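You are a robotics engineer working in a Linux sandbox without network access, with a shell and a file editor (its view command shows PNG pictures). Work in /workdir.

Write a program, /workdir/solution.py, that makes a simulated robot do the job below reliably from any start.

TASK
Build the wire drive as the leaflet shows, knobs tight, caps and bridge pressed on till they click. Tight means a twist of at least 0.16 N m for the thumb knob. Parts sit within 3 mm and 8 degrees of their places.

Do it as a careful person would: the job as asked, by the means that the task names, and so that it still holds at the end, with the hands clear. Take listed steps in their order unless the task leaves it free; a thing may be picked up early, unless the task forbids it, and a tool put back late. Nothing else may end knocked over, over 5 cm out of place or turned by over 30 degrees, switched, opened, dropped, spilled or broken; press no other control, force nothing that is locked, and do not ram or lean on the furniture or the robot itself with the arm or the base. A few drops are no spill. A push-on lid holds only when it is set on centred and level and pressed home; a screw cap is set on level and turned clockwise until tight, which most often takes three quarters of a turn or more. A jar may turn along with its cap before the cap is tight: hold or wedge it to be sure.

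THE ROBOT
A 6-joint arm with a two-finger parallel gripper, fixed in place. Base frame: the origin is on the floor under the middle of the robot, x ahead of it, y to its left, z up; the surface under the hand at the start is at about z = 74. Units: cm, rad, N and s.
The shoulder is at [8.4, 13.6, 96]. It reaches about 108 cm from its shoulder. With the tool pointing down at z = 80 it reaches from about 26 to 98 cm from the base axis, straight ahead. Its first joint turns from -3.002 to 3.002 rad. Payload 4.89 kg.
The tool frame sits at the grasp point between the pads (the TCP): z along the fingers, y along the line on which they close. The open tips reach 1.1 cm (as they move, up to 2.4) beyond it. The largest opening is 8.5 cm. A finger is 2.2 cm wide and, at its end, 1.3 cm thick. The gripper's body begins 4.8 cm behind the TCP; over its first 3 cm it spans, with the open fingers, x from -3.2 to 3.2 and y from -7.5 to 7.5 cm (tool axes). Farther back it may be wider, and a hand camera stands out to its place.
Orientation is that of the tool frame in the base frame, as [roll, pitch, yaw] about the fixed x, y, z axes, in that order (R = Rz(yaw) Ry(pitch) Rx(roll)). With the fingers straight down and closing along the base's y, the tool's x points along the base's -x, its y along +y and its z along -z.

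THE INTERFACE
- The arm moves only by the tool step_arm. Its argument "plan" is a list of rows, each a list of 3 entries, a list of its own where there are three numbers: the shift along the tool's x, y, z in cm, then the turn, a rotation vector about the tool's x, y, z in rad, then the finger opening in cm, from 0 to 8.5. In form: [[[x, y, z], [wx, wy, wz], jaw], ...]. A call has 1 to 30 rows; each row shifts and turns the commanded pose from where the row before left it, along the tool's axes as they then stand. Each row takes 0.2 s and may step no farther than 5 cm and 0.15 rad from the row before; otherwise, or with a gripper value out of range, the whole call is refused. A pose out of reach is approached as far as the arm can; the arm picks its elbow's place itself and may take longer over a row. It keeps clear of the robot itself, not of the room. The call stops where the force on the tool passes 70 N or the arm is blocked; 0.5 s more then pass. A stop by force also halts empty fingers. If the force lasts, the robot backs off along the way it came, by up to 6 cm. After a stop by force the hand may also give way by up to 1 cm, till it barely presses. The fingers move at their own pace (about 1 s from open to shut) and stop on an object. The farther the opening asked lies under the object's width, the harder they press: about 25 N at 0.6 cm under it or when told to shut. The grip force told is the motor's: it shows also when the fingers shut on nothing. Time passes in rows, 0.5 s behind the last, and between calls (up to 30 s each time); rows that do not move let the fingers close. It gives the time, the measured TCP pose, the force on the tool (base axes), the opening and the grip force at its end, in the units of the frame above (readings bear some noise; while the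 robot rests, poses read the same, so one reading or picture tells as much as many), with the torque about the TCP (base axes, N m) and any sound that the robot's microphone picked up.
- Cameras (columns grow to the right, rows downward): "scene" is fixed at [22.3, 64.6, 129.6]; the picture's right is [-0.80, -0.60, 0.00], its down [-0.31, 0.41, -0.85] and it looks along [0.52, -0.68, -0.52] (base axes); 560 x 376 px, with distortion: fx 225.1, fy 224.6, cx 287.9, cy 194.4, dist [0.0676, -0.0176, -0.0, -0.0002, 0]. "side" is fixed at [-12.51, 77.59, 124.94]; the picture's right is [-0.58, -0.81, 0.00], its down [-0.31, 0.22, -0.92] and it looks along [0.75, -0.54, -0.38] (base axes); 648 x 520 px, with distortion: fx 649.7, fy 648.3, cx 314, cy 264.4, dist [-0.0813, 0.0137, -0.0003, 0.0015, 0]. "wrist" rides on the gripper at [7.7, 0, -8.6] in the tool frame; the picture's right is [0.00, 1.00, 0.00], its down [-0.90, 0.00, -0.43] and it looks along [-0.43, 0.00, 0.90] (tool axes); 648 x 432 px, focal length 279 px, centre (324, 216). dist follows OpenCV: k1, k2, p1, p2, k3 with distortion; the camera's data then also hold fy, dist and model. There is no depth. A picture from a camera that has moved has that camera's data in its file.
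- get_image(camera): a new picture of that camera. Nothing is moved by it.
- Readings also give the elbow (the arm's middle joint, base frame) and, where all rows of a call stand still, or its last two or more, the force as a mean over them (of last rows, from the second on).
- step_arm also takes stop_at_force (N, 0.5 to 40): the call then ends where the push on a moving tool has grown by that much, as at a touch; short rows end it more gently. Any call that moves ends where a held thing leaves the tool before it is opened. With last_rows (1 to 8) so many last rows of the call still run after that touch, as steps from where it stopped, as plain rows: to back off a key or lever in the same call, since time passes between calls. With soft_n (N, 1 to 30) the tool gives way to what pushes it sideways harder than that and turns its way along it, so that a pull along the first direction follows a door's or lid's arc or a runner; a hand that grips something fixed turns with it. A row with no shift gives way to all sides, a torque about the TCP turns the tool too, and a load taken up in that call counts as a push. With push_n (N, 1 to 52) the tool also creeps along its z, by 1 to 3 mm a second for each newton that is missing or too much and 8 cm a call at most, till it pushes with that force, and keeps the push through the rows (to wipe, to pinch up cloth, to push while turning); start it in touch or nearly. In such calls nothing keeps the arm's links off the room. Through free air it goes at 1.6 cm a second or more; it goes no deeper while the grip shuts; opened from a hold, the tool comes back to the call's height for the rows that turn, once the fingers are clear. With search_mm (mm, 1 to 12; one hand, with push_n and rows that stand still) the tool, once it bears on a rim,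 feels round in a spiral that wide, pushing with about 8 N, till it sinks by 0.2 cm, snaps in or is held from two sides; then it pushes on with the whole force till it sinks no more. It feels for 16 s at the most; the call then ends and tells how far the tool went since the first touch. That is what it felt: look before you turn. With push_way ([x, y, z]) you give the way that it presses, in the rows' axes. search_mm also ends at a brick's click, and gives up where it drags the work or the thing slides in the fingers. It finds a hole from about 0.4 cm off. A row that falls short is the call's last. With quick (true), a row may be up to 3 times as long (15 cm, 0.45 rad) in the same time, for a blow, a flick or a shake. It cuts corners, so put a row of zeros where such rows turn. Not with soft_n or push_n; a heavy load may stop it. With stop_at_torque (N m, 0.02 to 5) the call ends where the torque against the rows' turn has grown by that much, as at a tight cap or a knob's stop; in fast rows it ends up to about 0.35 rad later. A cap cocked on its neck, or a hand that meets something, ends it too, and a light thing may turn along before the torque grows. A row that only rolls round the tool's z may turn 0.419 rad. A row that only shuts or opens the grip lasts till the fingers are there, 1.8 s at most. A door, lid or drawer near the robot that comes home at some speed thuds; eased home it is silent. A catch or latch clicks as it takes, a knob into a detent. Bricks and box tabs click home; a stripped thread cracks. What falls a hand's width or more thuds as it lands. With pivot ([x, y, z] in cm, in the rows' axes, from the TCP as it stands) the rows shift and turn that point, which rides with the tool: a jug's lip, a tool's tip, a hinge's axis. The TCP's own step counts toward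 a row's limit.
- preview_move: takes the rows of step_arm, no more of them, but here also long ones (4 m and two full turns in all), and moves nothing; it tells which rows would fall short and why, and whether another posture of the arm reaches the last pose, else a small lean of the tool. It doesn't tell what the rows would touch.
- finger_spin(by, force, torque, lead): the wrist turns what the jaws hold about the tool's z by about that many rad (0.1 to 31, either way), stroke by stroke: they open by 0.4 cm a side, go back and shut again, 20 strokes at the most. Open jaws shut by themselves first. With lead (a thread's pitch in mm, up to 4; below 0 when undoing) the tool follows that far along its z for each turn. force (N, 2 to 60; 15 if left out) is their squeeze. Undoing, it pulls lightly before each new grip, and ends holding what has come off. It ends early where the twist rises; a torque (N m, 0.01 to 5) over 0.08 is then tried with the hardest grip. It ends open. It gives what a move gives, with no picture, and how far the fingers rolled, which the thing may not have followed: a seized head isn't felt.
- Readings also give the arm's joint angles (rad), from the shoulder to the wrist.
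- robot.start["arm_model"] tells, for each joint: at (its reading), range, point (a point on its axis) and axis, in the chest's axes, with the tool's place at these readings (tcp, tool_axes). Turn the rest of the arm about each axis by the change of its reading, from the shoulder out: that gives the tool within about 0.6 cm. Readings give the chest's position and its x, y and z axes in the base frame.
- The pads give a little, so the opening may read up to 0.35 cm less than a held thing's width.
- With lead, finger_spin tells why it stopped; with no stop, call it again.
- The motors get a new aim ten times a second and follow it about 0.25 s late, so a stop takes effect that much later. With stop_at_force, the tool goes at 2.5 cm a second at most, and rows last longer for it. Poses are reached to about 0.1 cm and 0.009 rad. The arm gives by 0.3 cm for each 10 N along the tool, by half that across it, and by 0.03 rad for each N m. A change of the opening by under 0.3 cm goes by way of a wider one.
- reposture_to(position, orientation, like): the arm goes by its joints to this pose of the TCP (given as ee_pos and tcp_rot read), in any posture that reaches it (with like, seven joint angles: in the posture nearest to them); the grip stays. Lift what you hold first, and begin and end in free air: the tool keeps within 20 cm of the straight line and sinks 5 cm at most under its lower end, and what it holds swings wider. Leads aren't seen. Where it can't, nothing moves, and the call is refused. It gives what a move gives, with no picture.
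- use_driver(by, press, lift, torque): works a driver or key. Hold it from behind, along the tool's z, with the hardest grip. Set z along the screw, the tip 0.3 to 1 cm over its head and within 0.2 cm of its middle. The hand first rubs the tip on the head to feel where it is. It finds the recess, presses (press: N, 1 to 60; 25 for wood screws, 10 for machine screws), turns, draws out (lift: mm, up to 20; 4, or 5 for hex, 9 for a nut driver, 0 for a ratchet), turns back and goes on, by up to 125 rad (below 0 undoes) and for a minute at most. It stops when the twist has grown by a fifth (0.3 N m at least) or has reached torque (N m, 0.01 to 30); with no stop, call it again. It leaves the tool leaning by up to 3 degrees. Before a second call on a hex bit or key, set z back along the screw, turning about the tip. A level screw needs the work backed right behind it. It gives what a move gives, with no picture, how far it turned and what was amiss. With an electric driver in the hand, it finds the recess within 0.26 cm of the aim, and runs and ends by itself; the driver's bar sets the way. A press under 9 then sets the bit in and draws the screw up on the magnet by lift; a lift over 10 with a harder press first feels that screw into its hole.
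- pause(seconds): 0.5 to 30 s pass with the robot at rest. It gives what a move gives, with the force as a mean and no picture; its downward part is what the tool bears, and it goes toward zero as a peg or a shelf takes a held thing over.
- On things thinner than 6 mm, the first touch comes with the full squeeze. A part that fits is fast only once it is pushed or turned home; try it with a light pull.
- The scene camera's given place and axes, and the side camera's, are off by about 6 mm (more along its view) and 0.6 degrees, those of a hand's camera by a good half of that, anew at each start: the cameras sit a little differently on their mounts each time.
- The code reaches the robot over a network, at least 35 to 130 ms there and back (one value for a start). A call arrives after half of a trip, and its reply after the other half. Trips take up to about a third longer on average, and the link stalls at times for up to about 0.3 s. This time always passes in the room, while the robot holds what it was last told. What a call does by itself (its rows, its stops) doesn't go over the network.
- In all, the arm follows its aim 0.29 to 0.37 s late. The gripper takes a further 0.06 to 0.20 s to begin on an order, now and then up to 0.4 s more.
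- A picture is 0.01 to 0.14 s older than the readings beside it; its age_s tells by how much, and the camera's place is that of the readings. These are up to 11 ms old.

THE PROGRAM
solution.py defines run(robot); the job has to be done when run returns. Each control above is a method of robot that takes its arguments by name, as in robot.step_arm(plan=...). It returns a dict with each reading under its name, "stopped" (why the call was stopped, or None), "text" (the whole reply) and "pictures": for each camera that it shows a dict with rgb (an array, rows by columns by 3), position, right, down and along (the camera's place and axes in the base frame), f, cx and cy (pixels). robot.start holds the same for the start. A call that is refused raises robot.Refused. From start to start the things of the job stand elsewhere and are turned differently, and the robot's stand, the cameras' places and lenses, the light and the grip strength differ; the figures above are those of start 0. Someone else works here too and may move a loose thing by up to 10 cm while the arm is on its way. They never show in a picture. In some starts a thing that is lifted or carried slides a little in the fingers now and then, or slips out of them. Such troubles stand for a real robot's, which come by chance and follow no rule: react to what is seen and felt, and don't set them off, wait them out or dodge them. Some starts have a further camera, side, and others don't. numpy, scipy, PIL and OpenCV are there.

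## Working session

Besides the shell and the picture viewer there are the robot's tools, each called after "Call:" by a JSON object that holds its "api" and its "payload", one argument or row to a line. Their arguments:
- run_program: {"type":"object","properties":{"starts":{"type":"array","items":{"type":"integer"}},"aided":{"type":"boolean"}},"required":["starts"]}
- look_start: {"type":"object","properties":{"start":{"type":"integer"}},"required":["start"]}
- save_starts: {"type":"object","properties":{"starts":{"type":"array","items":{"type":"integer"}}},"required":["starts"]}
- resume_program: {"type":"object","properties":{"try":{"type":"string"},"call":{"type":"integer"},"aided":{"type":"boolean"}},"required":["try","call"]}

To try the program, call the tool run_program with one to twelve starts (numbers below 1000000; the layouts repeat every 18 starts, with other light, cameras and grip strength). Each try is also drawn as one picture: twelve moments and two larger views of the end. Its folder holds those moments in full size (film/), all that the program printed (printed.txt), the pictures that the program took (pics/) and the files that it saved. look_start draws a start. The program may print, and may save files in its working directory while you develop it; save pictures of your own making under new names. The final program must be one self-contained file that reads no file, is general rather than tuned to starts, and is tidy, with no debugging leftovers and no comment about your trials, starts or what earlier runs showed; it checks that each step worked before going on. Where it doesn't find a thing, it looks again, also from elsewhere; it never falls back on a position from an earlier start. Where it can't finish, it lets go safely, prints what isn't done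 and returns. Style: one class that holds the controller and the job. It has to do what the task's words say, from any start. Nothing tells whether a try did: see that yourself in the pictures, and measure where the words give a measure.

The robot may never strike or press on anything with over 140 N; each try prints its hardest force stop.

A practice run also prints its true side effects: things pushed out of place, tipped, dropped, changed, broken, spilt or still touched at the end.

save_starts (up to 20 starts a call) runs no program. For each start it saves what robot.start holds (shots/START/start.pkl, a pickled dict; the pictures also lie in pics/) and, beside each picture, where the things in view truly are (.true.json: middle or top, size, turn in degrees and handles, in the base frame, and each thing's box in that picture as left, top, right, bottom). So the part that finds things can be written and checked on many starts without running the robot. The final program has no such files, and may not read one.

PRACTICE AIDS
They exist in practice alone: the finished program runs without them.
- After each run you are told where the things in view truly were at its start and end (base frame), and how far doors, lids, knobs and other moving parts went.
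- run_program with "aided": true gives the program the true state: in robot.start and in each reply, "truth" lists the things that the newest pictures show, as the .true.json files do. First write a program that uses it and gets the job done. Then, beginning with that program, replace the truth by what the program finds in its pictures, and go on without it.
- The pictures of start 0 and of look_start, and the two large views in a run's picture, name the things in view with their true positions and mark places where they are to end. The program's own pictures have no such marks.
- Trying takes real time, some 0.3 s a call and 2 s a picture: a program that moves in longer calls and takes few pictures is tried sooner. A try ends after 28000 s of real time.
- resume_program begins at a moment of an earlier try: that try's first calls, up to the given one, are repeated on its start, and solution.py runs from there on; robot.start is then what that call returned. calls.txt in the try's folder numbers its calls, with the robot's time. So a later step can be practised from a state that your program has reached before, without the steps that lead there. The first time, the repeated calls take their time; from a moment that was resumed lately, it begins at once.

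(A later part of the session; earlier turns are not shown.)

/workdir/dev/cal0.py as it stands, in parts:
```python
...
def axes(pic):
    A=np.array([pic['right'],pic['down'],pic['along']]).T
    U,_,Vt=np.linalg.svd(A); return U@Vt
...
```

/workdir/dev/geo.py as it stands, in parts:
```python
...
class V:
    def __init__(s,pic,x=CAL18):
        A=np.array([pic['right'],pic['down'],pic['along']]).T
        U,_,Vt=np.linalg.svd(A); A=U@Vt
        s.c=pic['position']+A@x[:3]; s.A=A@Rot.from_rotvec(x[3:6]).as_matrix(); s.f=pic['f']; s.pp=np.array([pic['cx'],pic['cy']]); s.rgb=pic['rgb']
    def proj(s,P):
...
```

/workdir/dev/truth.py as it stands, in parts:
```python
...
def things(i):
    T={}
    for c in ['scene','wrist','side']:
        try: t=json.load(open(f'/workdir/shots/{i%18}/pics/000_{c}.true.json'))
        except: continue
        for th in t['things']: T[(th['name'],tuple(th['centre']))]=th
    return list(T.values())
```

View /workdir/a.png

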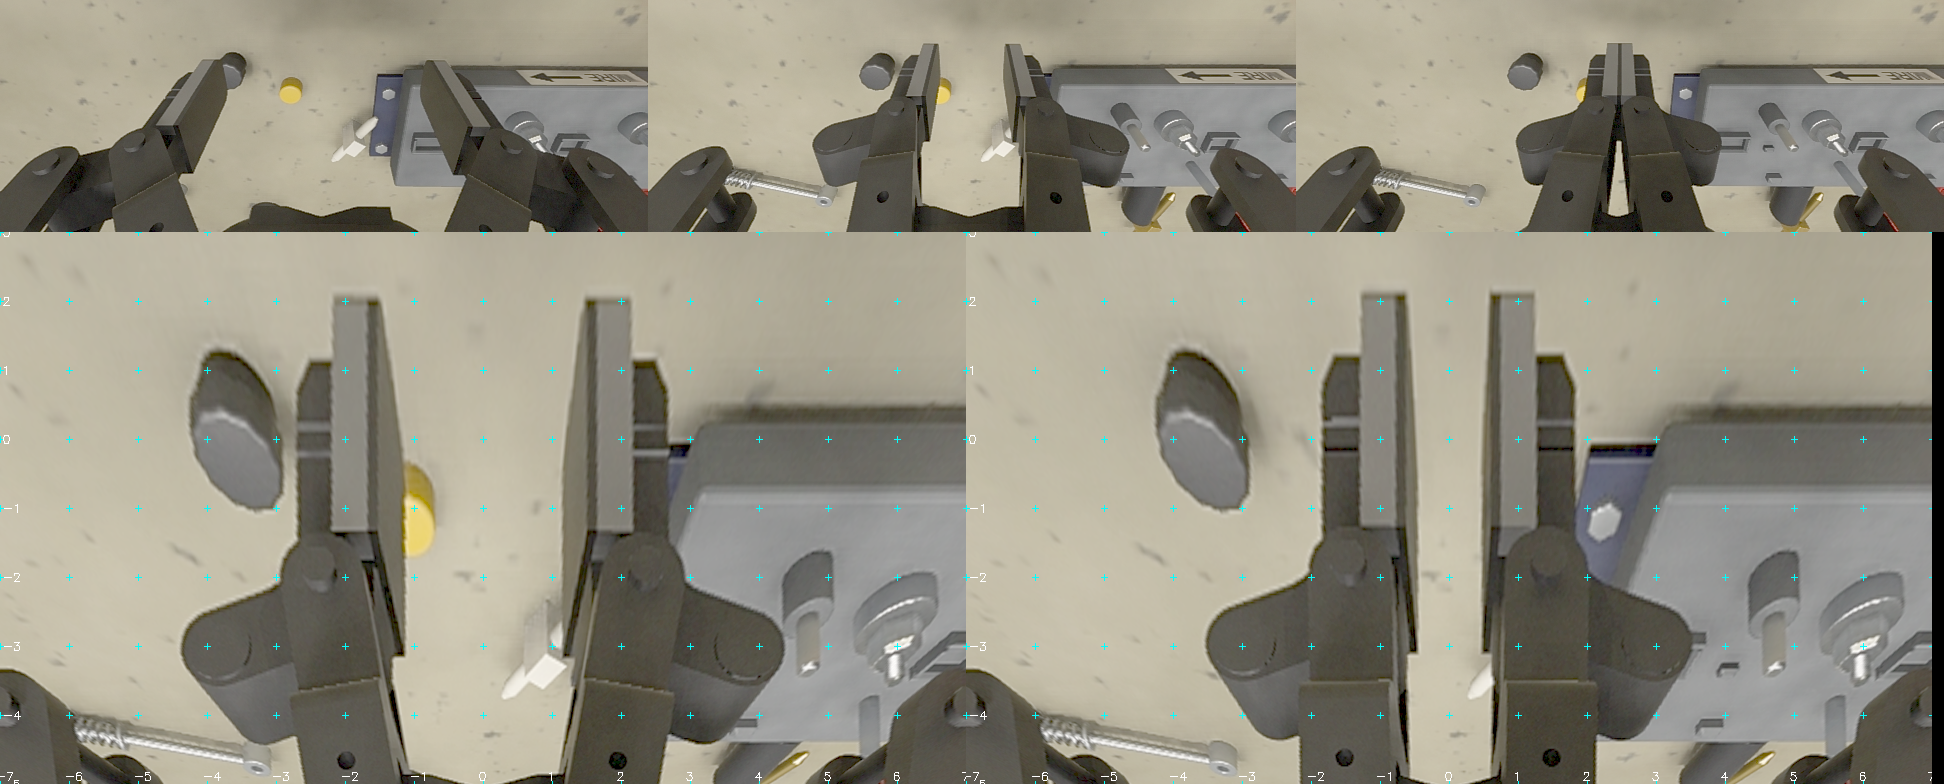

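```bash
cd /workdir; cat > dev/p1_geom.py <<'E'
"""Builds the four-roll wire drive in the order of its leaflet.

Everything is found with the hand camera by fitting solid models to the edges in its pictures.
Lengths are in cm and poses are 4 x 4 matrices. The housing's frame has its origin in the middle
pocket, x along the wire, y toward the motor and z up. A part's frame has its origin at the foot
of the hole or block by which it is mounted.
"""
from types import SimpleNamespace as Record

import cv2
import numpy as np
from scipy.spatial import ConvexHull
from scipy.spatial.transform import Rotation

PI = np.pi


# ---------------------------------------------------------------- poses

def pose(place=(0, 0, 0), turn=(0, 0, 0)):
    """The pose at a place, turned by a rotation vector or by a yaw."""
    out = np.eye(4)
    out[:3, :3] = Rotation.from_rotvec((0, 0, turn) if np.isscalar(turn) else turn).as_matrix()
    out[:3, 3] = place
    return out


def inverse(frame):
    out = np.eye(4)
    out[:3, :3] = frame[:3, :3].T
    out[:3, 3] = -frame[:3, :3].T @ frame[:3, 3]
    return out


def apply(frame, points):
    return np.asarray(points, float) @ frame[:3, :3].T + frame[:3, 3]


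def shifted(frame, by):
    out = frame.copy()
    out[:3, 3] += by
    return out


def raised(frame, by):
    return shifted(frame, (0, 0, by))


def rotvec(frame):
    return Rotation.from_matrix(frame[:3, :3]).as_rotvec()


def yaw_of(frame):
    return np.arctan2(frame[1, 0], frame[0, 0])


def wrap(angle, period=2 * PI):
    return (angle + period / 2) % period - period / 2


def unit(vectors):
    return vectors / np.maximum(np.linalg.norm(vectors, axis=-1, keepdims=True), 1e-9)


DOWN = pose(turn=(0, PI, 0))


def hand_pose(place, yaw, lean=(0, 0)):
    """The tool pointing down, turned by yaw and then leaned about the base's x and y."""
    return pose(place, (lean[0], lean[1], 0)) @ pose(turn=float(yaw)) @ DOWN


def yaw_and_lean(hand):
    across = np.cross((0, 0, -1), hand[:3, 2])
    lean = unit(across) * np.arctan2(np.linalg.norm(across), -hand[2, 2])
    return yaw_of(pose(turn=-lean) @ hand @ DOWN), lean[:2]


# ---------------------------------------------------------------- solid models

def block(xs, ys, zs):
    return np.array([(x, y, z) for x in xs for y in ys for z in zs], float)


def ring(radius, z, at=(0, 0), sides=32, phase=0.0):
    angles = phase + np.arange(sides) * 2 * PI / sides
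    return np.c_[at[0] + radius * np.cos(angles), at[1] + radius * np.sin(angles), np.full(sides, z)]


def post(profile, at=(0, 0), sides=32, phase=0.0):
    """An upright turned solid; profile lists (z, radius)."""
    return np.vstack([ring(radius, z, at, sides, phase) for z, radius in profile])


def rod(profile, height, sides=24, phase=0.0):
    """A turned solid along x; profile lists (x, radius)."""
    return post(profile, (0, height), sides, phase)[:, [2, 0, 1]]


def edge_samples(start, end, spacing):
    count = max(1, round(np.linalg.norm(end - start) / spacing))
    return start + np.outer((np.arange(count) + 0.5) / count, end - start)


def model(solids, holes=(), spacing=0.2):
    """Convex solids and the upper rims of holes, with points along all of their edges."""
    rows, planes, up = [], [], np.array([0.0, 0, 1])
    for index, corners in enumerate(solids):
        hull = ConvexHull(corners)
        planes.append(np.unique(hull.equations.round(6), axis=0))
        normals = hull.equations[:, :3]
        for face, neighbours in enumerate(hull.neighbors):
            for opposite, other in enumerate(neighbours):
                bend = normals[face] @ normals[other]
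                if other > face and bend < 0.9999:
                    start, end = corners[np.delete(hull.simplices[face], opposite)]
                    rows += [(*point, *unit(end - start), *normals[face], *normals[other], bend < 0.8, index)
                             for point in edge_samples(start, end, spacing)]
    for index, rim in enumerate(holes, len(solids)):
        for start, end in zip(rim, np.roll(rim, 1, axis=0)):
            rows += [(*point, *unit(end - start), *up, *up, True, index)
                     for point in edge_samples(start, end, spacing)]
    rows = np.array(rows, float)
    return Record(solids=solids, holes=holes, planes=planes, corners=np.vstack(solids), points=rows[:, :3],
                  tangents=rows[:, 3:6], normals=rows[:, 6:12].reshape(-1, 2, 3), crease=rows[:, 12] > 0,
                  owner=rows[:, 13].astype(int))


def end_guide():
    return model([block((-1.2, 1.2), (-0.6, 0.6), (0, 2.6)),
                  rod([(1.2, 0.4), (4.8, 0.4), (5.4, 0.15)], 1.6),
                  rod([(-2.2, 0.4), (-1.2, 0.4)], 1.6),
                  rod([(-2.8, 0.6), (-2.2, 0.4)], 1.6)])


def middle_guide():
    return model([block((-0.8, 0.8), (-0.6, 0.6), (0, 2.6))]
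                 + [rod([(side * 0.8, 0.4), (side * 2.6, 0.4), (side * 3.2, 0.15)], 1.6) for side in (-1, 1)])


def red_arm(side):
    def prong(inner, outer):
        return np.vstack([block((inner, outer), (0, 1), (2.2, 3.0)),
                          block((outer, (inner + outer) / 2), (0, 1), (3.4,))])

    solids = [block((-1.1, 8.5), (-1.7, 1.1), (0, 0.9)),
              post([(0.9, 0.45), (3.05, 0.45), (3.2, 0.3)], (3.2, -0.7), 20),
              block((6.35, 8.25), (0, 1), (0.9, 2.2)), prong(6.95, 6.35), prong(7.65, 8.25)]
    return model([corners * (side, 1, 1) for corners in solids], [ring(0.43, 0.9, sides=20)])


def tensioner():
    return model([post([(0, 0.8), (1.6, 0.8)]),
                  rod([(0.75, 0.3), (7.4, 0.3)], 0.8),
                  rod([(7.4, 0.7), (7.6, 0.7)], 0.8),
                  rod([(7.6, 0.3), (9.8, 0.3)], 0.8),
                  rod([(9.8, 0.974), (12.4, 0.974)], 0.8, 8, PI / 8)], [ring(0.4, 1.6, sides=20)])


def pocket(x, half):
    outer = half + 0.3
    return [block((x - outer, x + outer), (side * 0.65, side * 0.95), (0, 0.45)) for side in (-1, 1)] + \
           [block((x + side * half, x + side * outer), (-0.65, 0.65), (0, 0.45)) for side in (-1, 1)]


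def housing():
    solids = [block((-13.3, 13.3), (-5.45, 5.8), (-0.8, 0))] + pocket(0, 0.85)
    for side in (-1, 1):
        shaft, pivot, anchor = (side * 4.5, -2.1), (side * 1.3, 2.7), (side * 8.6, -3.3)
        solids += pocket(side * 11.3, 1.25) + [
            post([(0, 1.2), (0.9, 1.2)], shaft),
            post([(0.9, 0.8), (1.75, 0.8), (1.9, 0.63)], shaft, 6, PI / 6),
            post([(1.9, 0.3), (2.8, 0.3), (2.9, 0.2)], shaft, 16),
            post([(0, 0.38), (2.8, 0.38), (2.95, 0.25)], pivot, 20),
            post([(0, 0.7), (1.7, 0.7)], anchor, 24),
            post([(1.7, 0.35), (3.45, 0.35), (3.6, 0.22)], anchor, 20),
            block((side * 6.0, side * 7.2), (3.95, 4.55), (0, 0.35)),
            block((side * 7.4, side * 8.2), (0.45, 0.85), (0, 0.25))]
    return model(solids, spacing=0.25)


HOUSING = housing()
HOUSING_HEIGHT = 3.0
HOUSING_FOOT = model([block((-12.8, 12.8), (-5.0, 5.3), (-3, -0.8)), block((-15.5, 15.5), (-4.7, 4.7), (-3, -2.6)),
                      post([(5.0, 1.4), (12.0, 1.4)], (3.0, -1.5), 16)[:, [0, 2, 1]]], spacing=0.3)
SHAPES = {
    "inlet guide": end_guide(), "middle guide": middle_guide(), "outlet guide": end_guide(),
    "drive roll": model([post([(0, 2.0), (1.2, 2.0)], sides=48)], [ring(0.85, 1.2, sides=6)]),
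    "thumb knob": model([post([(0, 1.05), (1.0, 1.05)]), post([(1.0, 1.22), (2.1, 1.22)])]),
    "left red arm": red_arm(-1), "right red arm": red_arm(1),
    "green bridge": model([block((-2.1, 2.1), (-0.8, 0.8), (0, 1.7))]),
    "pressure roll": model([post([(0, 2.0), (1.2, 2.0)], sides=48)], [ring(0.5, 1.2, sides=20)]),
    "yellow cap": model([post([(0, 0.95), (1.3, 0.95)])]),
    "tensioner": tensioner()}


# ---------------------------------------------------------------- pictures

CAMERA = np.array([[0, -0.9022, -0.4313, 7.7], [1, 0, 0, 0], [0, -0.4313, 0.9022, -8.6], [0, 0, 0, 1]])


def finger_reach(opening):
    """How far the finger tips stand beyond the TCP."""
    return np.interp(opening, (0, 1.5, 3, 4.5, 6.5, 8.5), (2.42, 2.45, 2.37, 2.2, 1.77, 1.1))


def finger_boxes(opening, margin=0.0):
    """The fingers' pads and knuckles as (x, y, z) ranges in the tool frame."""
    half, tip = opening / 2, finger_reach(opening)
    return [((-x - margin, x + margin), sorted((side * (half + inner), side * (half + outer + margin))),
             (tip - back, tip - front + margin))
            for side in (-1, 1)
            for x, inner, outer, front, back in ((1.1, -margin, 0.75, 0, 3.8), (0.8, 0, 1.3, 0.2, 3.8),
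                                                 (2.0, -0.3, 1.6, 3.7, 7.5), (1.4, 0, 3.0, 4.3, 7.5))]


def project(view, points):
    local = apply(inverse(view.camera), points)
    return view.centre + view.focal * local[..., :2] / np.maximum(local[..., 2:], 1e-3)


def outline(view, solids, frame, mask, value):
    """Paints the silhouettes of solids into a mask of the picture."""
    for corners in solids:
        pixels = np.clip(project(view, apply(frame, corners)), -2000, 2000).astype(np.float32)
        cv2.fillConvexPoly(mask, (cv2.convexHull(pixels) * 16).astype(np.int32), value, shift=4)
    return mask


def sample(image, pixels, order=cv2.INTER_LINEAR):
    pixels = pixels.astype(np.float32)
    return cv2.remap(image, pixels[..., 0], pixels[..., 1], order)


def hidden(points, eye, planes, skin=0.03):
    """Which points lie behind or inside one of the convex solids."""
    out = np.zeros(len(points), bool)
    for faces in planes:
        at_point = points @ faces[:, :3].T + faces[:, 3] + skin
        rate = faces[:, :3] @ eye + faces[:, 3] + skin - at_point
        cross = -at_point / np.where(np.abs(rate) < 1e-9, 1e-9, rate)
        out |= np.where(rate < 0, cross, 0).max(1).clip(0) < np.where(rate >= 0, cross, 1).min(1).clip(None, 1)
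    return out


def edges_in(view, shape, frame, others, span):
    """The model's edge points that a picture shows, with the edge strength across each of them."""
    eye = apply(inverse(frame), view.camera[:3, 3])
    facing = np.einsum("nkd,nd->nk", shape.normals, eye - shape.points) > 0
    rim = facing[:, 0] != facing[:, 1]
    ids = np.flatnonzero(rim | (shape.crease & facing.any(1)))
    world = apply(frame, shape.points[ids])
    pixels = project(view, world)
    seen = sample(view.free, pixels[None], cv2.INTER_NEAREST)[0] > 0
    seen[seen] = ~hidden(shape.points[ids[seen]], eye, shape.planes)
    for other, where in others:
        if seen.any():
            back = inverse(where)
            seen[seen] = ~hidden(apply(back, world[seen]), apply(back, view.camera[:3, 3]), other.planes, -0.03)
    along = project(view, world + 0.01 * shape.tangents[ids] @ frame[:3, :3].T) - pixels
    seen &= np.linalg.norm(along, axis=1) * np.linalg.norm(world - view.camera[:3, 3], axis=1) > 0.003 * view.focal
    if seen.sum() < 4:
        return None
    ids, world, pixels, along = ids[seen], world[seen], pixels[seen], unit(along[seen])
    across = along[:, ::-1] * (-1, 1)
    steps = np.arange(-2 * span - 2, 2 * span + 3) / 2
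    line = pixels[:, None] + steps[:, None] * across[:, None]
    colours = sum(sample(view.image, line + side * along[:, None], cv2.INTER_CUBIC) for side in (-1, 0, 1)) / 3
    change = np.linalg.norm(colours[:, 3:-1] - colours[:, 1:-3], axis=2)
    level = cv2.blur(colours.max(2), (9, 1))[:, 2:-2]
    slope = np.stack([((project(view, world + 0.01 * axis) - pixels) * across).sum(1) / 0.01 for axis in np.eye(3)], 1)
    return Record(view=view, ids=ids, world=world, pixels=pixels, across=across, slope=slope, rim=rim[ids],
                  change=change, strength=change / (change + 0.1 * level + 4), span=span)


def nearest_edges(edges, width):
    """The offset in pixels from each model point to its likeliest picture edge, and that edge's strength."""
    change = edges.change
    offsets = np.arange(1, change.shape[1] - 1) / 2 - edges.span
    peak = (change[:, 1:-1] >= change[:, :-2]) & (change[:, 1:-1] > change[:, 2:])
    merit = peak * edges.strength[:, 1:-1] ** 2 * np.exp(-0.5 * (offsets / width) ** 2)
    rows, best = np.arange(len(change)), merit.argmax(1)
    before, top, after = (change[rows, best + k] for k in range(3))
    fine = np.clip((before - after) / np.minimum(2 * (before + after - 2 * top), -1e-6), -0.5, 0.5)
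    return offsets[best] + fine / 2, edges.strength[rows, best + 1] * peak[rows, best]


def edge_weights(offset, strength, width):
    return strength ** 2 / (1 + (offset / width) ** 2) ** 2


def leverage(edges, frame):
    """Pixels that each edge point moves for shifts along and turns about a frame's axes."""
    return np.c_[edges.slope @ frame[:3, :3], np.cross(edges.world - frame[:3, 3], edges.slope) @ frame[:3, :3]]


def gather(views, shape, frame, others, span):
    return [edges for edges in (edges_in(view, shape, frame, others, span) for view in views) if edges]


def upright_at(frame, shape):
    return pose(apply(frame, (shape.corners.min(0) + shape.corners.max(0)) / 2))


def nudged(frame, about, step):
    return about @ pose(step[:3], step[3:]) @ inverse(about) @ frame


def sweep(views, shape, frame, ranges, others=(), about=None, count=11):
    """The pose, within ranges of the six freedoms, at which the model lies on the strongest edges."""
    about = upright_at(frame, shape) if about is None else about
    steps = np.stack(np.meshgrid(*[np.linspace(-size, size, count) if size else [0.0] for size in ranges]), -1)
    steps = steps.reshape(-1, 6)
    merit = np.zeros(len(steps))
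    for edges in gather(views, shape, frame, others, 24):
        some = slice(None, None, 1 + len(edges.ids) // 300)
        moves = steps @ leverage(edges, about)[some].T
        blur = max(1.0, 2 * np.abs(moves).max(0).mean() / count)
        strength = cv2.GaussianBlur(edges.strength[some], (0, 1), blur) * np.where(edges.rim[some], 1, 0.5)[:, None]
        columns = np.clip(np.rint(2 * (moves + edges.span)).astype(int), 0, strength.shape[1] - 1)
        merit += strength[np.arange(len(strength)), columns].sum(1)
    return nudged(frame, about, steps[merit.argmax()]) if merit.any() else frame


def refine(views, shape, frame, spread, others=(), about=None, expected=None, widths=(2.0, 1.2, 0.8, 0.6)):
    """Draws the model onto the nearest edges. spread tells how far each freedom may stray from the expected pose."""
    about = upright_at(frame, shape) if about is None else about
    expected = frame if expected is None else expected
    free = np.flatnonzero(spread)
    stiffness = np.diag(1 / np.array(spread, float)[free] ** 2)
    for width in widths:
        astray = inverse(about) @ frame @ inverse(expected) @ about
        normal, pull = stiffness.copy(), -stiffness @ np.r_[astray[:3, 3], rotvec(astray)][free]
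        for edges in gather(views, shape, frame, others, 6):
            offset, strength = nearest_edges(edges, 1.5 * width)
            lever = leverage(edges, about)[:, free]
            weighted = lever.T * edge_weights(offset, strength, width)
            normal += weighted @ lever
            pull += weighted @ offset
        step = np.zeros(6)
        step[free] = np.linalg.solve(normal, pull)
        frame = nudged(frame, about, step)
    return frame


def agreement(views, shape, frame, others=(), owner=None):
    """How well the model's outline and holes lie on picture edges, from 0 to 1."""
    marks = []
    for edges in gather(views, shape, frame, others, 4):
        offset, strength = nearest_edges(edges, 1.5)
        owners = shape.owner[edges.ids]
        counted = edges.rim | (owners >= len(shape.solids)) if owner is None else owners == owner
        marks += list((np.minimum(1, strength / 0.55) ** 2 * np.exp(-0.5 * (offset / 0.9) ** 2))[counted])
    return np.mean(marks) if len(marks) >= 8 else 0.0


def make_view(picture, mount, opening):
    """A hand camera picture with the tool's pose and a mask of what the gripper leaves free."""
    told = np.eye(4)
    told[:3, :3] = Rotation.from_matrix(np.array([picture[k] for k in ("right", "down", "along")]).T).as_matrix()
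    told[:3, 3] = picture["position"]
    view = Record(image=picture["rgb"].astype(np.float32), told=told, camera=told @ mount, focal=picture["f"],
                  centre=np.array([picture["cx"], picture["cy"]]) - 0.5, opening=opening)
    view.free = np.zeros(view.image.shape[:2], np.uint8)
    view.free[4:335, 4:-4] = 1
    margin = 0.06 if np.any(mount != np.eye(4)) else 0.6
    outline(view, [block(*box) for box in finger_boxes(opening, margin)], told @ inverse(CAMERA), view.free, 0)
    return view
E
cat > dev/dbg.py <<'E'
import sys,pickle,cv2,numpy as np
sys.path.insert(0,'/workdir/dev')
np.set_printoptions(suppress=True, linewidth=200, precision=3)
def gam(im,g=0.6): return (255*(np.clip(im,0,255)/255.)**g).astype(np.uint8)
def overlay(G,view,items,size=(480,360),pad=14,others=(),full=False):
    E=[G.edges_in(view,s,f,others,2) for s,f in items]; E=[e for e in E if e]
    P=np.vstack([G.project(view,G.apply(f,s.corners)) for s,f in items])
    lo=np.clip(P.min(0)-pad,0,[600,400]);hi=np.clip(P.max(0)+pad,40,[648,432])
    if full: lo=np.zeros(2);hi=np.array([648,432.])
    k=min(size[0]/(hi-lo)[0],size[1]/(hi-lo)[1]); c=(lo+hi)/2
    M=np.array([[-k,0,size[0]/2+k*c[0]],[0,-k,size[1]/2+k*c[1]]])
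    im=cv2.warpAffine(gam(view.image)[:,:,::-1].copy(),M,size,flags=cv2.INTER_CUBIC)
    for e in E:
        for p,r in zip(e.pixels@M[:,:2].T+M[:,2],e.rim):
            cv2.circle(im,(int(p[0]*16),int(p[1]*16)),14,(0,255,0) if r else (255,255,0),-1,cv2.LINE_AA,4)
    return im
def label(im,t):
    cv2.putText(im,t,(3,14),0,0.45,(0,0,0),3); cv2.putText(im,t,(3,14),0,0.45,(255,255,255),1); return im
def sheet(ims,n,name='/workdir/a.png'):
    ims=list(ims)
    while len(ims)%n: ims.append(np.zeros_like(ims[0]))
    cv2.imwrite(name,np.vstack([np.hstack(ims[i:i+n]) for i in range(0,len(ims),n)]))
def solidfit(G,groups,shape):
    """per solid: shifts of the six bounding faces"""
    for k,c in enumerate(list(shape.solids)+list(shape.holes)):
        lo,hi=c.min(0),c.max(0); A=[];b=[];w=[]
        for views,frame in groups:
            for e in G.gather(views,shape,frame,(),6):
                o,s=G.nearest_edges(e,2.0); m=shape.owner[e.ids]==k
                t=(shape.points[e.ids][m]-lo)/np.maximum(hi-lo,1e-6); sl=e.slope[m]@frame[:3,:3]
                A.append(np.c_[sl*(1-t),sl*t]);b.append(o[m]);w.append(s[m]**2)
        A=np.vstack(A);b=np.concatenate(b);w=np.concatenate(w);x=np.zeros(6)
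        for wd in (2,1.2,0.8,0.6,0.5,0.5):
            ww=w/(1+((b-A@x)/wd)**2)**2; x=np.linalg.solve(A.T*ww@A+np.eye(6)*30,A.T*ww@b)
        print(k,len(b),'lo',lo.round(2),'hi',hi.round(2),'-> lo',(lo+x[:3]).round(2),'hi',(hi+x[3:]).round(2))
E
cat > dev/t1.py <<'E'
from dbg import *
import p1_geom as G, truth
L=pickle.load(open('/workdir/runs/005_start18/log.pkl','rb'))+pickle.load(open('/workdir/runs/004_start18/log.pkl','rb'))[11:]
mount=G.pose([0.1125,0.1355,0.04],[-0.0027,-0.005,-0.0021])
W=[G.make_view(l['pic'],mount,l.get('width',8.5)) for l in L]
for w in W: w.centre+=0.5
E
cat > dev/t2.py <<'E'
from t1 import *
print((G.inverse(G.pose(L[3]['p'])@np.block([[L[3]['R'],np.zeros((3,1))],[0,0,0,1]]))@W[3].told).round(4))
views=[w for w,l in zip(W,L) if l['tag'].startswith('base')]
F=G.pose([61.78,20,76.95],-np.pi/2)
F=G.refine(views,G.HOUSING,F,[1,1,1,0.01,0.01,0.1]); print(F.round(4), G.agreement(views,G.HOUSING,F))
solidfit(G,[(views,F)],G.HOUSING)
sheet([overlay(G,W[k],[(G.HOUSING,F),(G.HOUSING_FOOT,F)],(960,560),others=[(G.model([G.block((-13.2,13.2),(-5.3,5.7),(-0.7,-0.1))]),F)]) for k in (11,19,20,46)],2)
E
cd dev; python3 t2.py
```

```text
[[ 0.    -0.903 -0.43   7.682]
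 [ 1.     0.    -0.001  0.018]
 [ 0.001 -0.43   0.903 -8.556]
 [ 0.     0.     0.     1.   ]]
[[-0.     1.     0.001 61.782]
 [-1.    -0.    -0.001 20.   ]
 [-0.001 -0.001  1.    76.957]
 [ 0.     0.     0.     1.   ]] 0.7353473683107041
0 5864 lo [-13.3   -5.45  -0.8 ] hi [13.3  5.8  0. ] -> lo [-13.37  -5.5   -0.85] hi [13.36  5.84 -0.06]
1 689 lo [-1.15 -0.95  0.  ] hi [ 1.15 -0.65  0.45] -> lo [-1.14 -0.94 -0.03] hi [ 1.12 -0.71  0.45]
2 673 lo [-1.15  0.65  0.  ] hi [1.15 0.95 0.45] -> lo [-1.12  0.64 -0.03] hi [1.1  0.87 0.33]
3 438 lo [-1.15 -0.65  0.  ] hi [-0.85  0.65  0.45] -> lo [-1.1  -0.66 -0.01] hi [-0.84  0.6   0.38]
4 429 lo [ 0.85 -0.65  0.  ] hi [1.15 0.65 0.45] -> lo [ 0.84 -0.66 -0.03] hi [1.09 0.61 0.39]
5 694 lo [-12.85  -0.95   0.  ] hi [-9.75 -0.65  0.45] -> lo [-12.77  -0.95  -0.02] hi [-9.69 -0.71  0.44]
6 745 lo [-12.85   0.65   0.  ] hi [-9.75  0.95  0.45] -> lo [-12.87   0.65  -0.03] hi [-9.75  0.89  0.33]
7 323 lo [-12.85  -0.65   0.  ] hi [-12.55   0.65   0.45] -> lo [-12.75  -0.67  -0.1 ] hi [-12.58   0.62   0.55]
8 421 lo [-10.05  -0.65   0.  ] hi [-9.75  0.65  0.45] -> lo [-9.92 -0.68 -0.03] hi [-9.7   0.71  0.5 ]
9 980 lo [-5.7 -3.3  0. ] hi [-3.3 -0.9  0.9] -> lo [-5.67 -3.29 -0.05] hi [-3.33 -0.96  0.94]
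10 1088 lo [-5.19 -2.9   0.9 ] hi [-3.81 -1.3   1.9 ] -> lo [-5.18 -2.9   1.01] hi [-3.81 -1.32  2.04]
11 835 lo [-4.8 -2.4  1.9] hi [-4.2 -1.8  2.9] -> lo [-4.81 -2.4   1.89] hi [-4.2  -1.81  2.93]
12 1315 lo [-1.68  2.32  0.  ] hi [-0.92  3.08  2.95] -> lo [-1.69  2.33 -0.  ] hi [-0.9   3.11  2.97]
13 707 lo [-9.3 -4.   0. ] hi [-7.9 -2.6  1.7] -> lo [-9.34 -4.01 -0.01] hi [-7.86 -2.54  1.68]
14 848 lo [-8.95 -3.65  1.7 ] hi [-8.25 -2.95  3.6 ] -> lo [-8.93 -3.62  1.7 ] hi [-8.25 -2.93  3.6 ]
15 488 lo [-7.2   3.95  0.  ] hi [-6.    4.55  0.35] -> lo [-7.19  3.92  0.02] hi [-6.01  4.52  0.47]
16 341 lo [-8.2   0.45  0.  ] hi [-7.4   0.85  0.25] -> lo [-8.19  0.43  0.02] hi [-7.4   0.9   0.34]
17 713 lo [ 9.75 -0.95  0.  ] hi [12.85 -0.65  0.45] -> lo [ 9.69 -0.95  0.  ] hi [12.74 -0.7   0.47]
18 743 lo [9.75 0.65 0.  ] hi [12.85  0.95  0.45] -> lo [ 9.74  0.65 -0.  ] hi [12.92  0.87  0.36]
19 401 lo [ 9.75 -0.65  0.  ] hi [10.05  0.65  0.45] -> lo [ 9.72 -0.69 -0.03] hi [9.92 0.65 0.49]
20 356 lo [12.55 -0.65  0.  ] hi [12.85  0.65  0.45] -> lo [12.58 -0.69 -0.11] hi [12.76  0.62  0.55]
21 967 lo [ 3.3 -3.3  0. ] hi [ 5.7 -0.9  0.9] -> lo [ 3.32 -3.28 -0.03] hi [ 5.68 -0.96  0.94]
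22 1083 lo [ 3.81 -2.9   0.9 ] hi [ 5.19 -1.3   1.9 ] -> lo [ 3.82 -2.9   0.99] hi [ 5.17 -1.32  2.06]
23 908 lo [ 4.2 -2.4  1.9] hi [ 4.8 -1.8  2.9] -> lo [ 4.21 -2.4   1.88] hi [ 4.8  -1.82  2.98]
24 1368 lo [0.92 2.32 0.  ] hi [1.68 3.08 2.95] -> lo [ 0.91  2.33 -0.  ] hi [1.7  3.11 2.96]
25 771 lo [ 7.9 -4.   0. ] hi [ 9.3 -2.6  1.7] -> lo [ 7.86 -4.01 -0.01] hi [ 9.34 -2.54  1.69]
26 976 lo [ 8.25 -3.65  1.7 ] hi [ 8.95 -2.95  3.6 ] -> lo [ 8.26 -3.62  1.7 ] hi [ 8.94 -2.92  3.61]
27 450 lo [6.   3.95 0.  ] hi [7.2  4.55 0.35] -> lo [6.02 3.92 0.01] hi [7.2  4.52 0.49]
28 310 lo [7.4  0.45 0.  ] hi [8.2  0.85 0.25] -> lo [7.41 0.43 0.03] hi [8.2  0.9  0.35]
```

View /workdir/a.png

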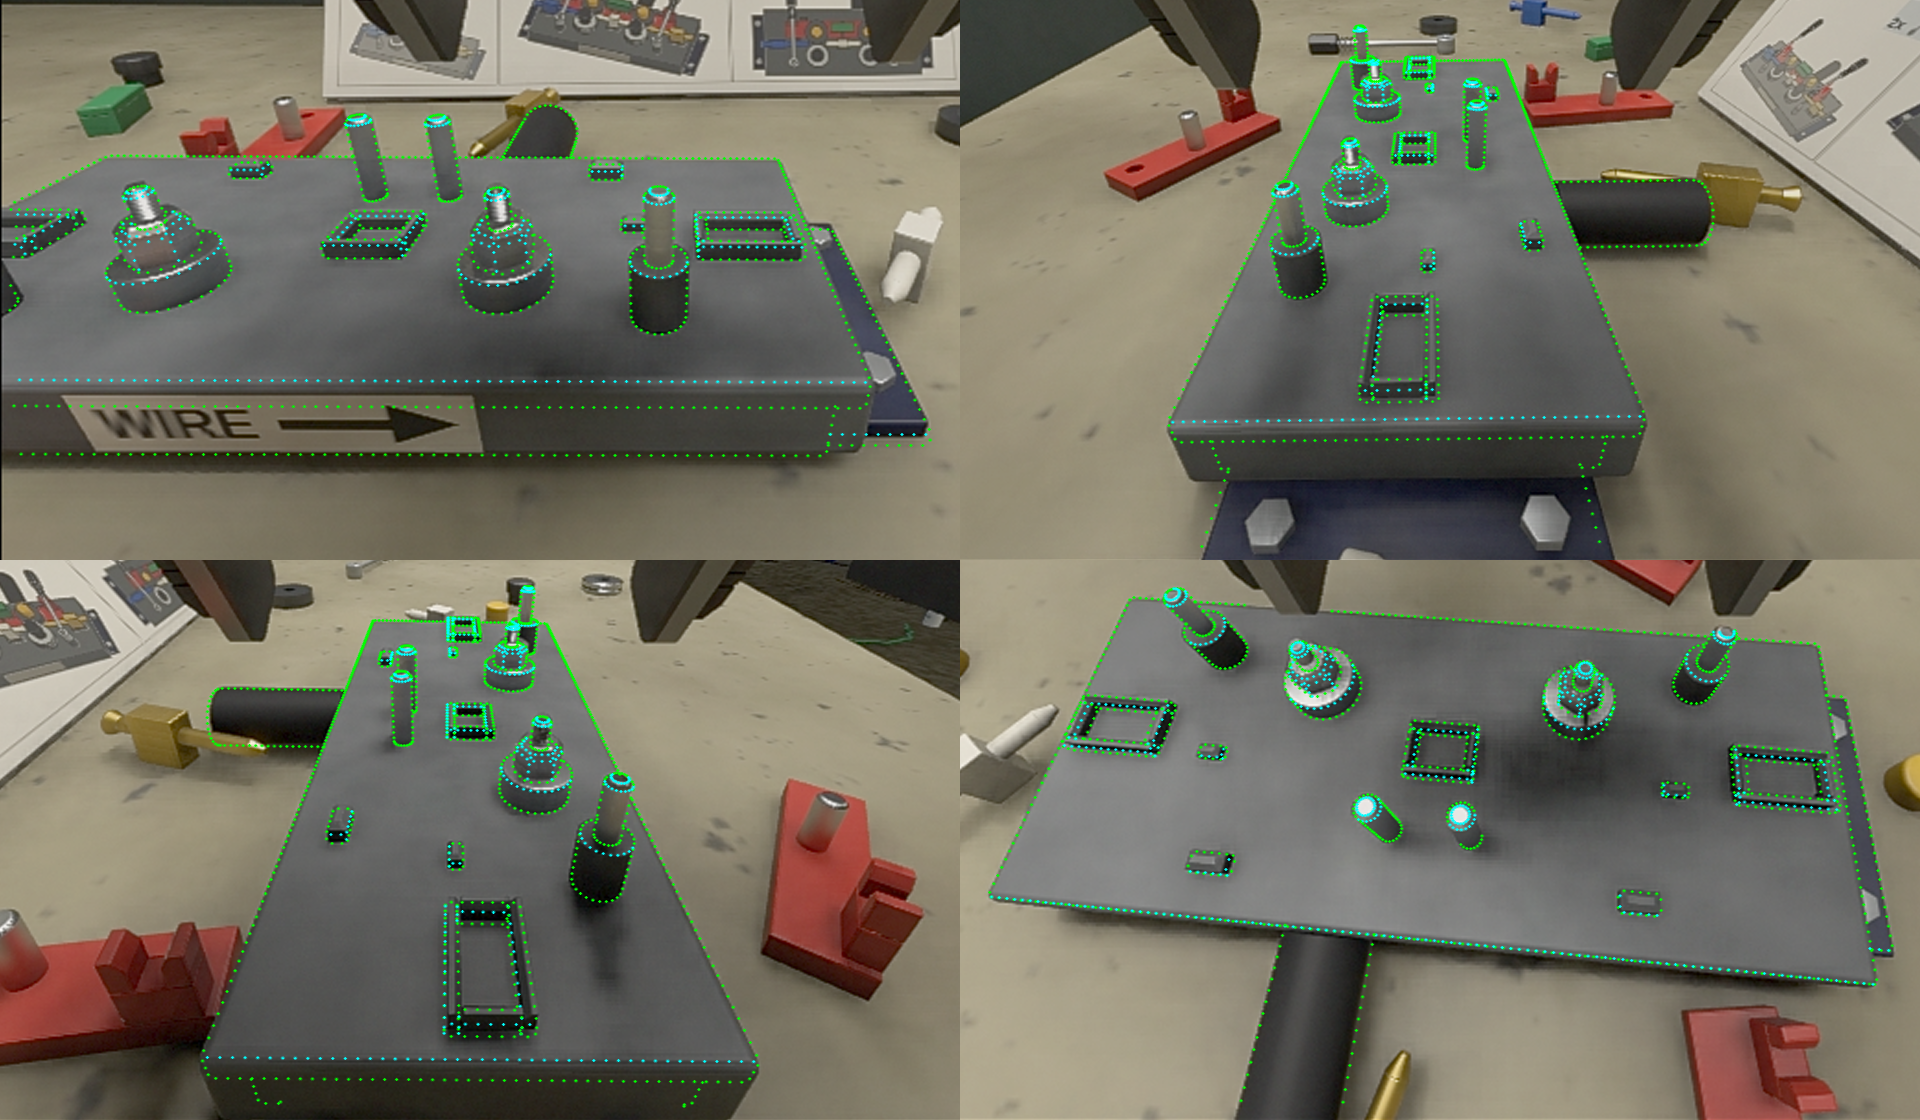

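```bash
cd /workdir/dev; cat > t3.py <<'E'
from t1 import *
def start_pose(t,z=73.95):
    s=G.SHAPES[t['name']]; yaw=np.radians(t['yaw'])+(np.pi/2 if t['name']=='tensioner' else 0)+(np.pi if t['name']=='outlet guide' else 0)
    c=(s.corners.min(0)+s.corners.max(0))/2
    return G.pose([*t['centre'][:2],z+(0.1 if t['name']=='tensioner' else 0)],float(yaw))@G.pose([-c[0],-c[1],0])
if __name__=='__main__':
  H=G.pose([61.78,20,76.95],-np.pi/2); Hs=G.model([G.block((-13.4,13.4),(-5.5,5.8),(-3,0))])
  groups={};ims=[]
  for t in truth.things(0):
    s=G.SHAPES[t['name']];F=start_pose(t)
    c=np.array(t['centre'])
    views=[w for w in W if np.linalg.norm(w.camera[:3,3]-c)<24 and (lambda p:30<p[0]<620 and 20<p[1]<260)(G.project(w,c))]
    if len(views)<2: continue
    F0=F
    F=G.sweep(views,s,F,[0.2,0.2,0,0,0,0.52 if 'drive' in t['name'] else 0.03])
    F=G.refine(views,s,F,[1,1,0,0,0,0.1] if t['name']!='tensioner' else [1,1,0.3,0.1,0.1,0.1],others=[(Hs,H)])
    D=G.inverse(F0)@F
    print(t['name'],len(views),D[:3,3].round(2),G.rotvec(D).round(3),G.agreement(views,s,F).round(2))
    groups.setdefault(t['name'],[]).append((views,F))
    views.sort(key=lambda w:np.linalg.norm(w.camera[:3,3]-c))
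    if len(groups[t['name']])==1: ims+=[overlay(G,views[k],[(s,F)],(400,260),8) for k in (0,1)]
  for n,g in groups.items():
    if n in('outlet guide',): continue
    print(n); solidfit(G,g,G.SHAPES[n])
  sheet(ims,4)
E
python3 t3.py
```

```text
inlet guide 6 [0.02 0.04 0.  ] [ 0.     0.    -0.005] 0.84
middle guide 7 [0.   0.01 0.  ] [0.    0.    0.005] 0.82
outlet guide 4 [0.15 0.25 0.  ] [ 0.     0.    -0.006] 0.39
drive roll 4 [0.1  0.01 0.  ] [ 0.     0.    -0.135] 0.62
left red arm 6 [ 0.02 -0.03  0.  ] [ 0.     0.    -0.009] 0.73
pressure roll 7 [0.03 0.03 0.  ] [ 0.     0.    -0.024] 0.87
tensioner 7 [-0.03  0.05 -0.05] [ 0.013 -0.004  0.001] 0.69
drive roll 11 [-0.05  0.06  0.  ] [ 0.    0.   -0.01] 0.71
right red arm 5 [ 0.05 -0.07  0.  ] [0.    0.    0.013] 0.77
pressure roll 3 [0.   0.06 0.  ] [ 0.     0.    -0.046] 0.92
thumb knob 5 [-0.01 -0.    0.  ] [ 0.     0.    -0.031] 0.74
yellow cap 8 [ 0.04 -0.02  0.  ] [ 0.     0.    -0.038] 0.71
thumb knob 4 [-0.03  0.02  0.  ] [0.    0.    0.022] 0.8
yellow cap 7 [-0.06  0.05  0.  ] [ 0.     0.    -0.043] 0.68
green bridge 6 [-0.05  0.01  0.  ] [ 0.     0.    -0.009] 0.74
inlet guide
0 432 lo [-1.2 -0.6  0. ] hi [1.2 0.6 2.6] -> lo [-1.19 -0.59  0.09] hi [1.19 0.58 2.58]
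1 332 lo [ 1.2 -0.4  1.2] hi [5.4 0.4 2. ] -> lo [ 1.19 -0.41  1.22] hi [5.38 0.4  1.98]
2 128 lo [-2.2 -0.4  1.2] hi [-1.2  0.4  2. ] -> lo [-2.15 -0.41  1.24] hi [-1.2   0.38  2.01]
3 168 lo [-2.8 -0.6  1. ] hi [-2.2  0.6  2.2] -> lo [-2.81 -0.59  1.03] hi [-2.16  0.59  2.21]
middle guide
0 456 lo [-0.8 -0.6  0. ] hi [0.8 0.6 2.6] -> lo [-0.79 -0.59  0.07] hi [0.79 0.58 2.58]
1 372 lo [-3.2 -0.4  1.2] hi [-0.8  0.4  2. ] -> lo [-3.19 -0.39  1.19] hi [-0.8   0.38  2.01]
2 232 lo [ 0.8 -0.4  1.2] hi [3.2 0.4 2. ] -> lo [ 0.82 -0.39  1.21] hi [3.18 0.39 2.01]
drive roll
0 1162 lo [-2. -2.  0.] hi [2.  2.  1.2] -> lo [-1.96 -1.95 -0.03] hi [1.99 1.95 1.21]
1 342 lo [-0.85 -0.74  1.2 ] hi [0.85 0.74 1.2 ] -> lo [-0.85 -0.71  1.19] hi [0.81 0.73 1.2 ]
left red arm
0 910 lo [-8.5 -1.7  0. ] hi [1.1 1.1 0.9] -> lo [-8.48 -1.69  0.04] hi [1.09 1.09 0.94]
1 312 lo [-3.65 -1.15  0.9 ] hi [-2.75 -0.25  3.2 ] -> lo [-3.68 -1.23  0.99] hi [-2.73 -0.25  3.16]
2 291 lo [-8.25  0.    0.9 ] hi [-6.35  1.    2.2 ] -> lo [-8.23  0.07  0.99] hi [-6.36  1.04  2.27]
3 242 lo [-6.95  0.    2.2 ] hi [-6.35  1.    3.4 ] -> lo [-6.93  0.08  2.24] hi [-6.37  1.04  3.37]
4 238 lo [-8.25  0.    2.2 ] hi [-7.65  1.    3.4 ] -> lo [-8.24  0.05  2.23] hi [-7.68  1.03  3.37]
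5 97 lo [-0.43 -0.43  0.9 ] hi [0.43 0.43 0.9 ] -> lo [-0.44 -0.42  0.94] hi [0.44 0.47 0.9 ]
pressure roll
0 764 lo [-2. -2.  0.] hi [2.  2.  1.2] -> lo [-1.99 -1.99  0.01] hi [1.99 1.99 1.2 ]
1 200 lo [-0.5 -0.5  1.2] hi [0.5 0.5 1.2] -> lo [-0.52 -0.52  1.21] hi [0.52 0.53 1.2 ]
tensioner
0 317 lo [-0.8 -0.8  0. ] hi [0.8 0.8 1.6] -> lo [-0.74 -0.83 -0.07] hi [0.85 0.83 1.52]
1 513 lo [ 0.75 -0.3   0.5 ] hi [7.4 0.3 1.1] -> lo [ 0.76 -0.28  0.54] hi [7.44 0.23 1.05]
2 223 lo [ 7.4 -0.7  0.1] hi [7.6 0.7 1.5] -> lo [ 7.39 -0.71  0.12] hi [7.54 0.71 1.5 ]
3 215 lo [ 7.6 -0.3  0.5] hi [9.8 0.3 1.1] -> lo [ 7.54 -0.29  0.5 ] hi [9.85 0.3  1.09]
4 753 lo [ 9.8 -0.9 -0.1] hi [12.4  0.9  1.7] -> lo [ 9.88 -0.89 -0.09] hi [12.38  0.88  1.67]
5 87 lo [-0.4 -0.4  1.6] hi [0.4 0.4 1.6] -> lo [-0.35 -0.41  1.52] hi [0.47 0.34 1.6 ]
right red arm
0 720 lo [-1.1 -1.7  0. ] hi [8.5 1.1 0.9] -> lo [-1.09 -1.7   0.05] hi [8.47 1.08 0.96]
1 325 lo [ 2.75 -1.15  0.9 ] hi [ 3.65 -0.25  3.2 ] -> lo [ 2.7  -1.17  0.98] hi [ 3.68 -0.28  3.15]
2 242 lo [6.35 0.   0.9 ] hi [8.25 1.   2.2 ] -> lo [6.37 0.07 0.91] hi [8.23 1.01 2.22]
3 196 lo [6.35 0.   2.2 ] hi [6.95 1.   3.4 ] -> lo [6.36 0.06 2.19] hi [6.93 1.04 3.39]
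4 180 lo [7.65 0.   2.2 ] hi [8.25 1.   3.4 ] -> lo [7.67 0.02 2.25] hi [8.25 1.   3.39]
5 60 lo [-0.43 -0.43  0.9 ] hi [0.43 0.43 0.9 ] -> lo [-0.44 -0.4   0.97] hi [0.43 0.47 0.9 ]
thumb knob
0 145 lo [-1.05 -1.05  0.  ] hi [1.05 1.05 1.  ] -> lo [-1.05 -1.03  0.01] hi [1.04 1.04 1.  ]
1 507 lo [-1.22 -1.22  1.  ] hi [1.22 1.22 2.1 ] -> lo [-1.24 -1.22  1.04] hi [1.24 1.23 2.03]
yellow cap
0 847 lo [-0.95 -0.95  0.  ] hi [0.95 0.95 1.3 ] -> lo [-0.93 -0.93 -0.02] hi [0.93 0.94 1.2 ]
green bridge
0 581 lo [-2.1 -0.8  0. ] hi [2.1 0.8 1.7] -> lo [-2.09 -0.78  0.04] hi [2.09 0.78 1.64]
```

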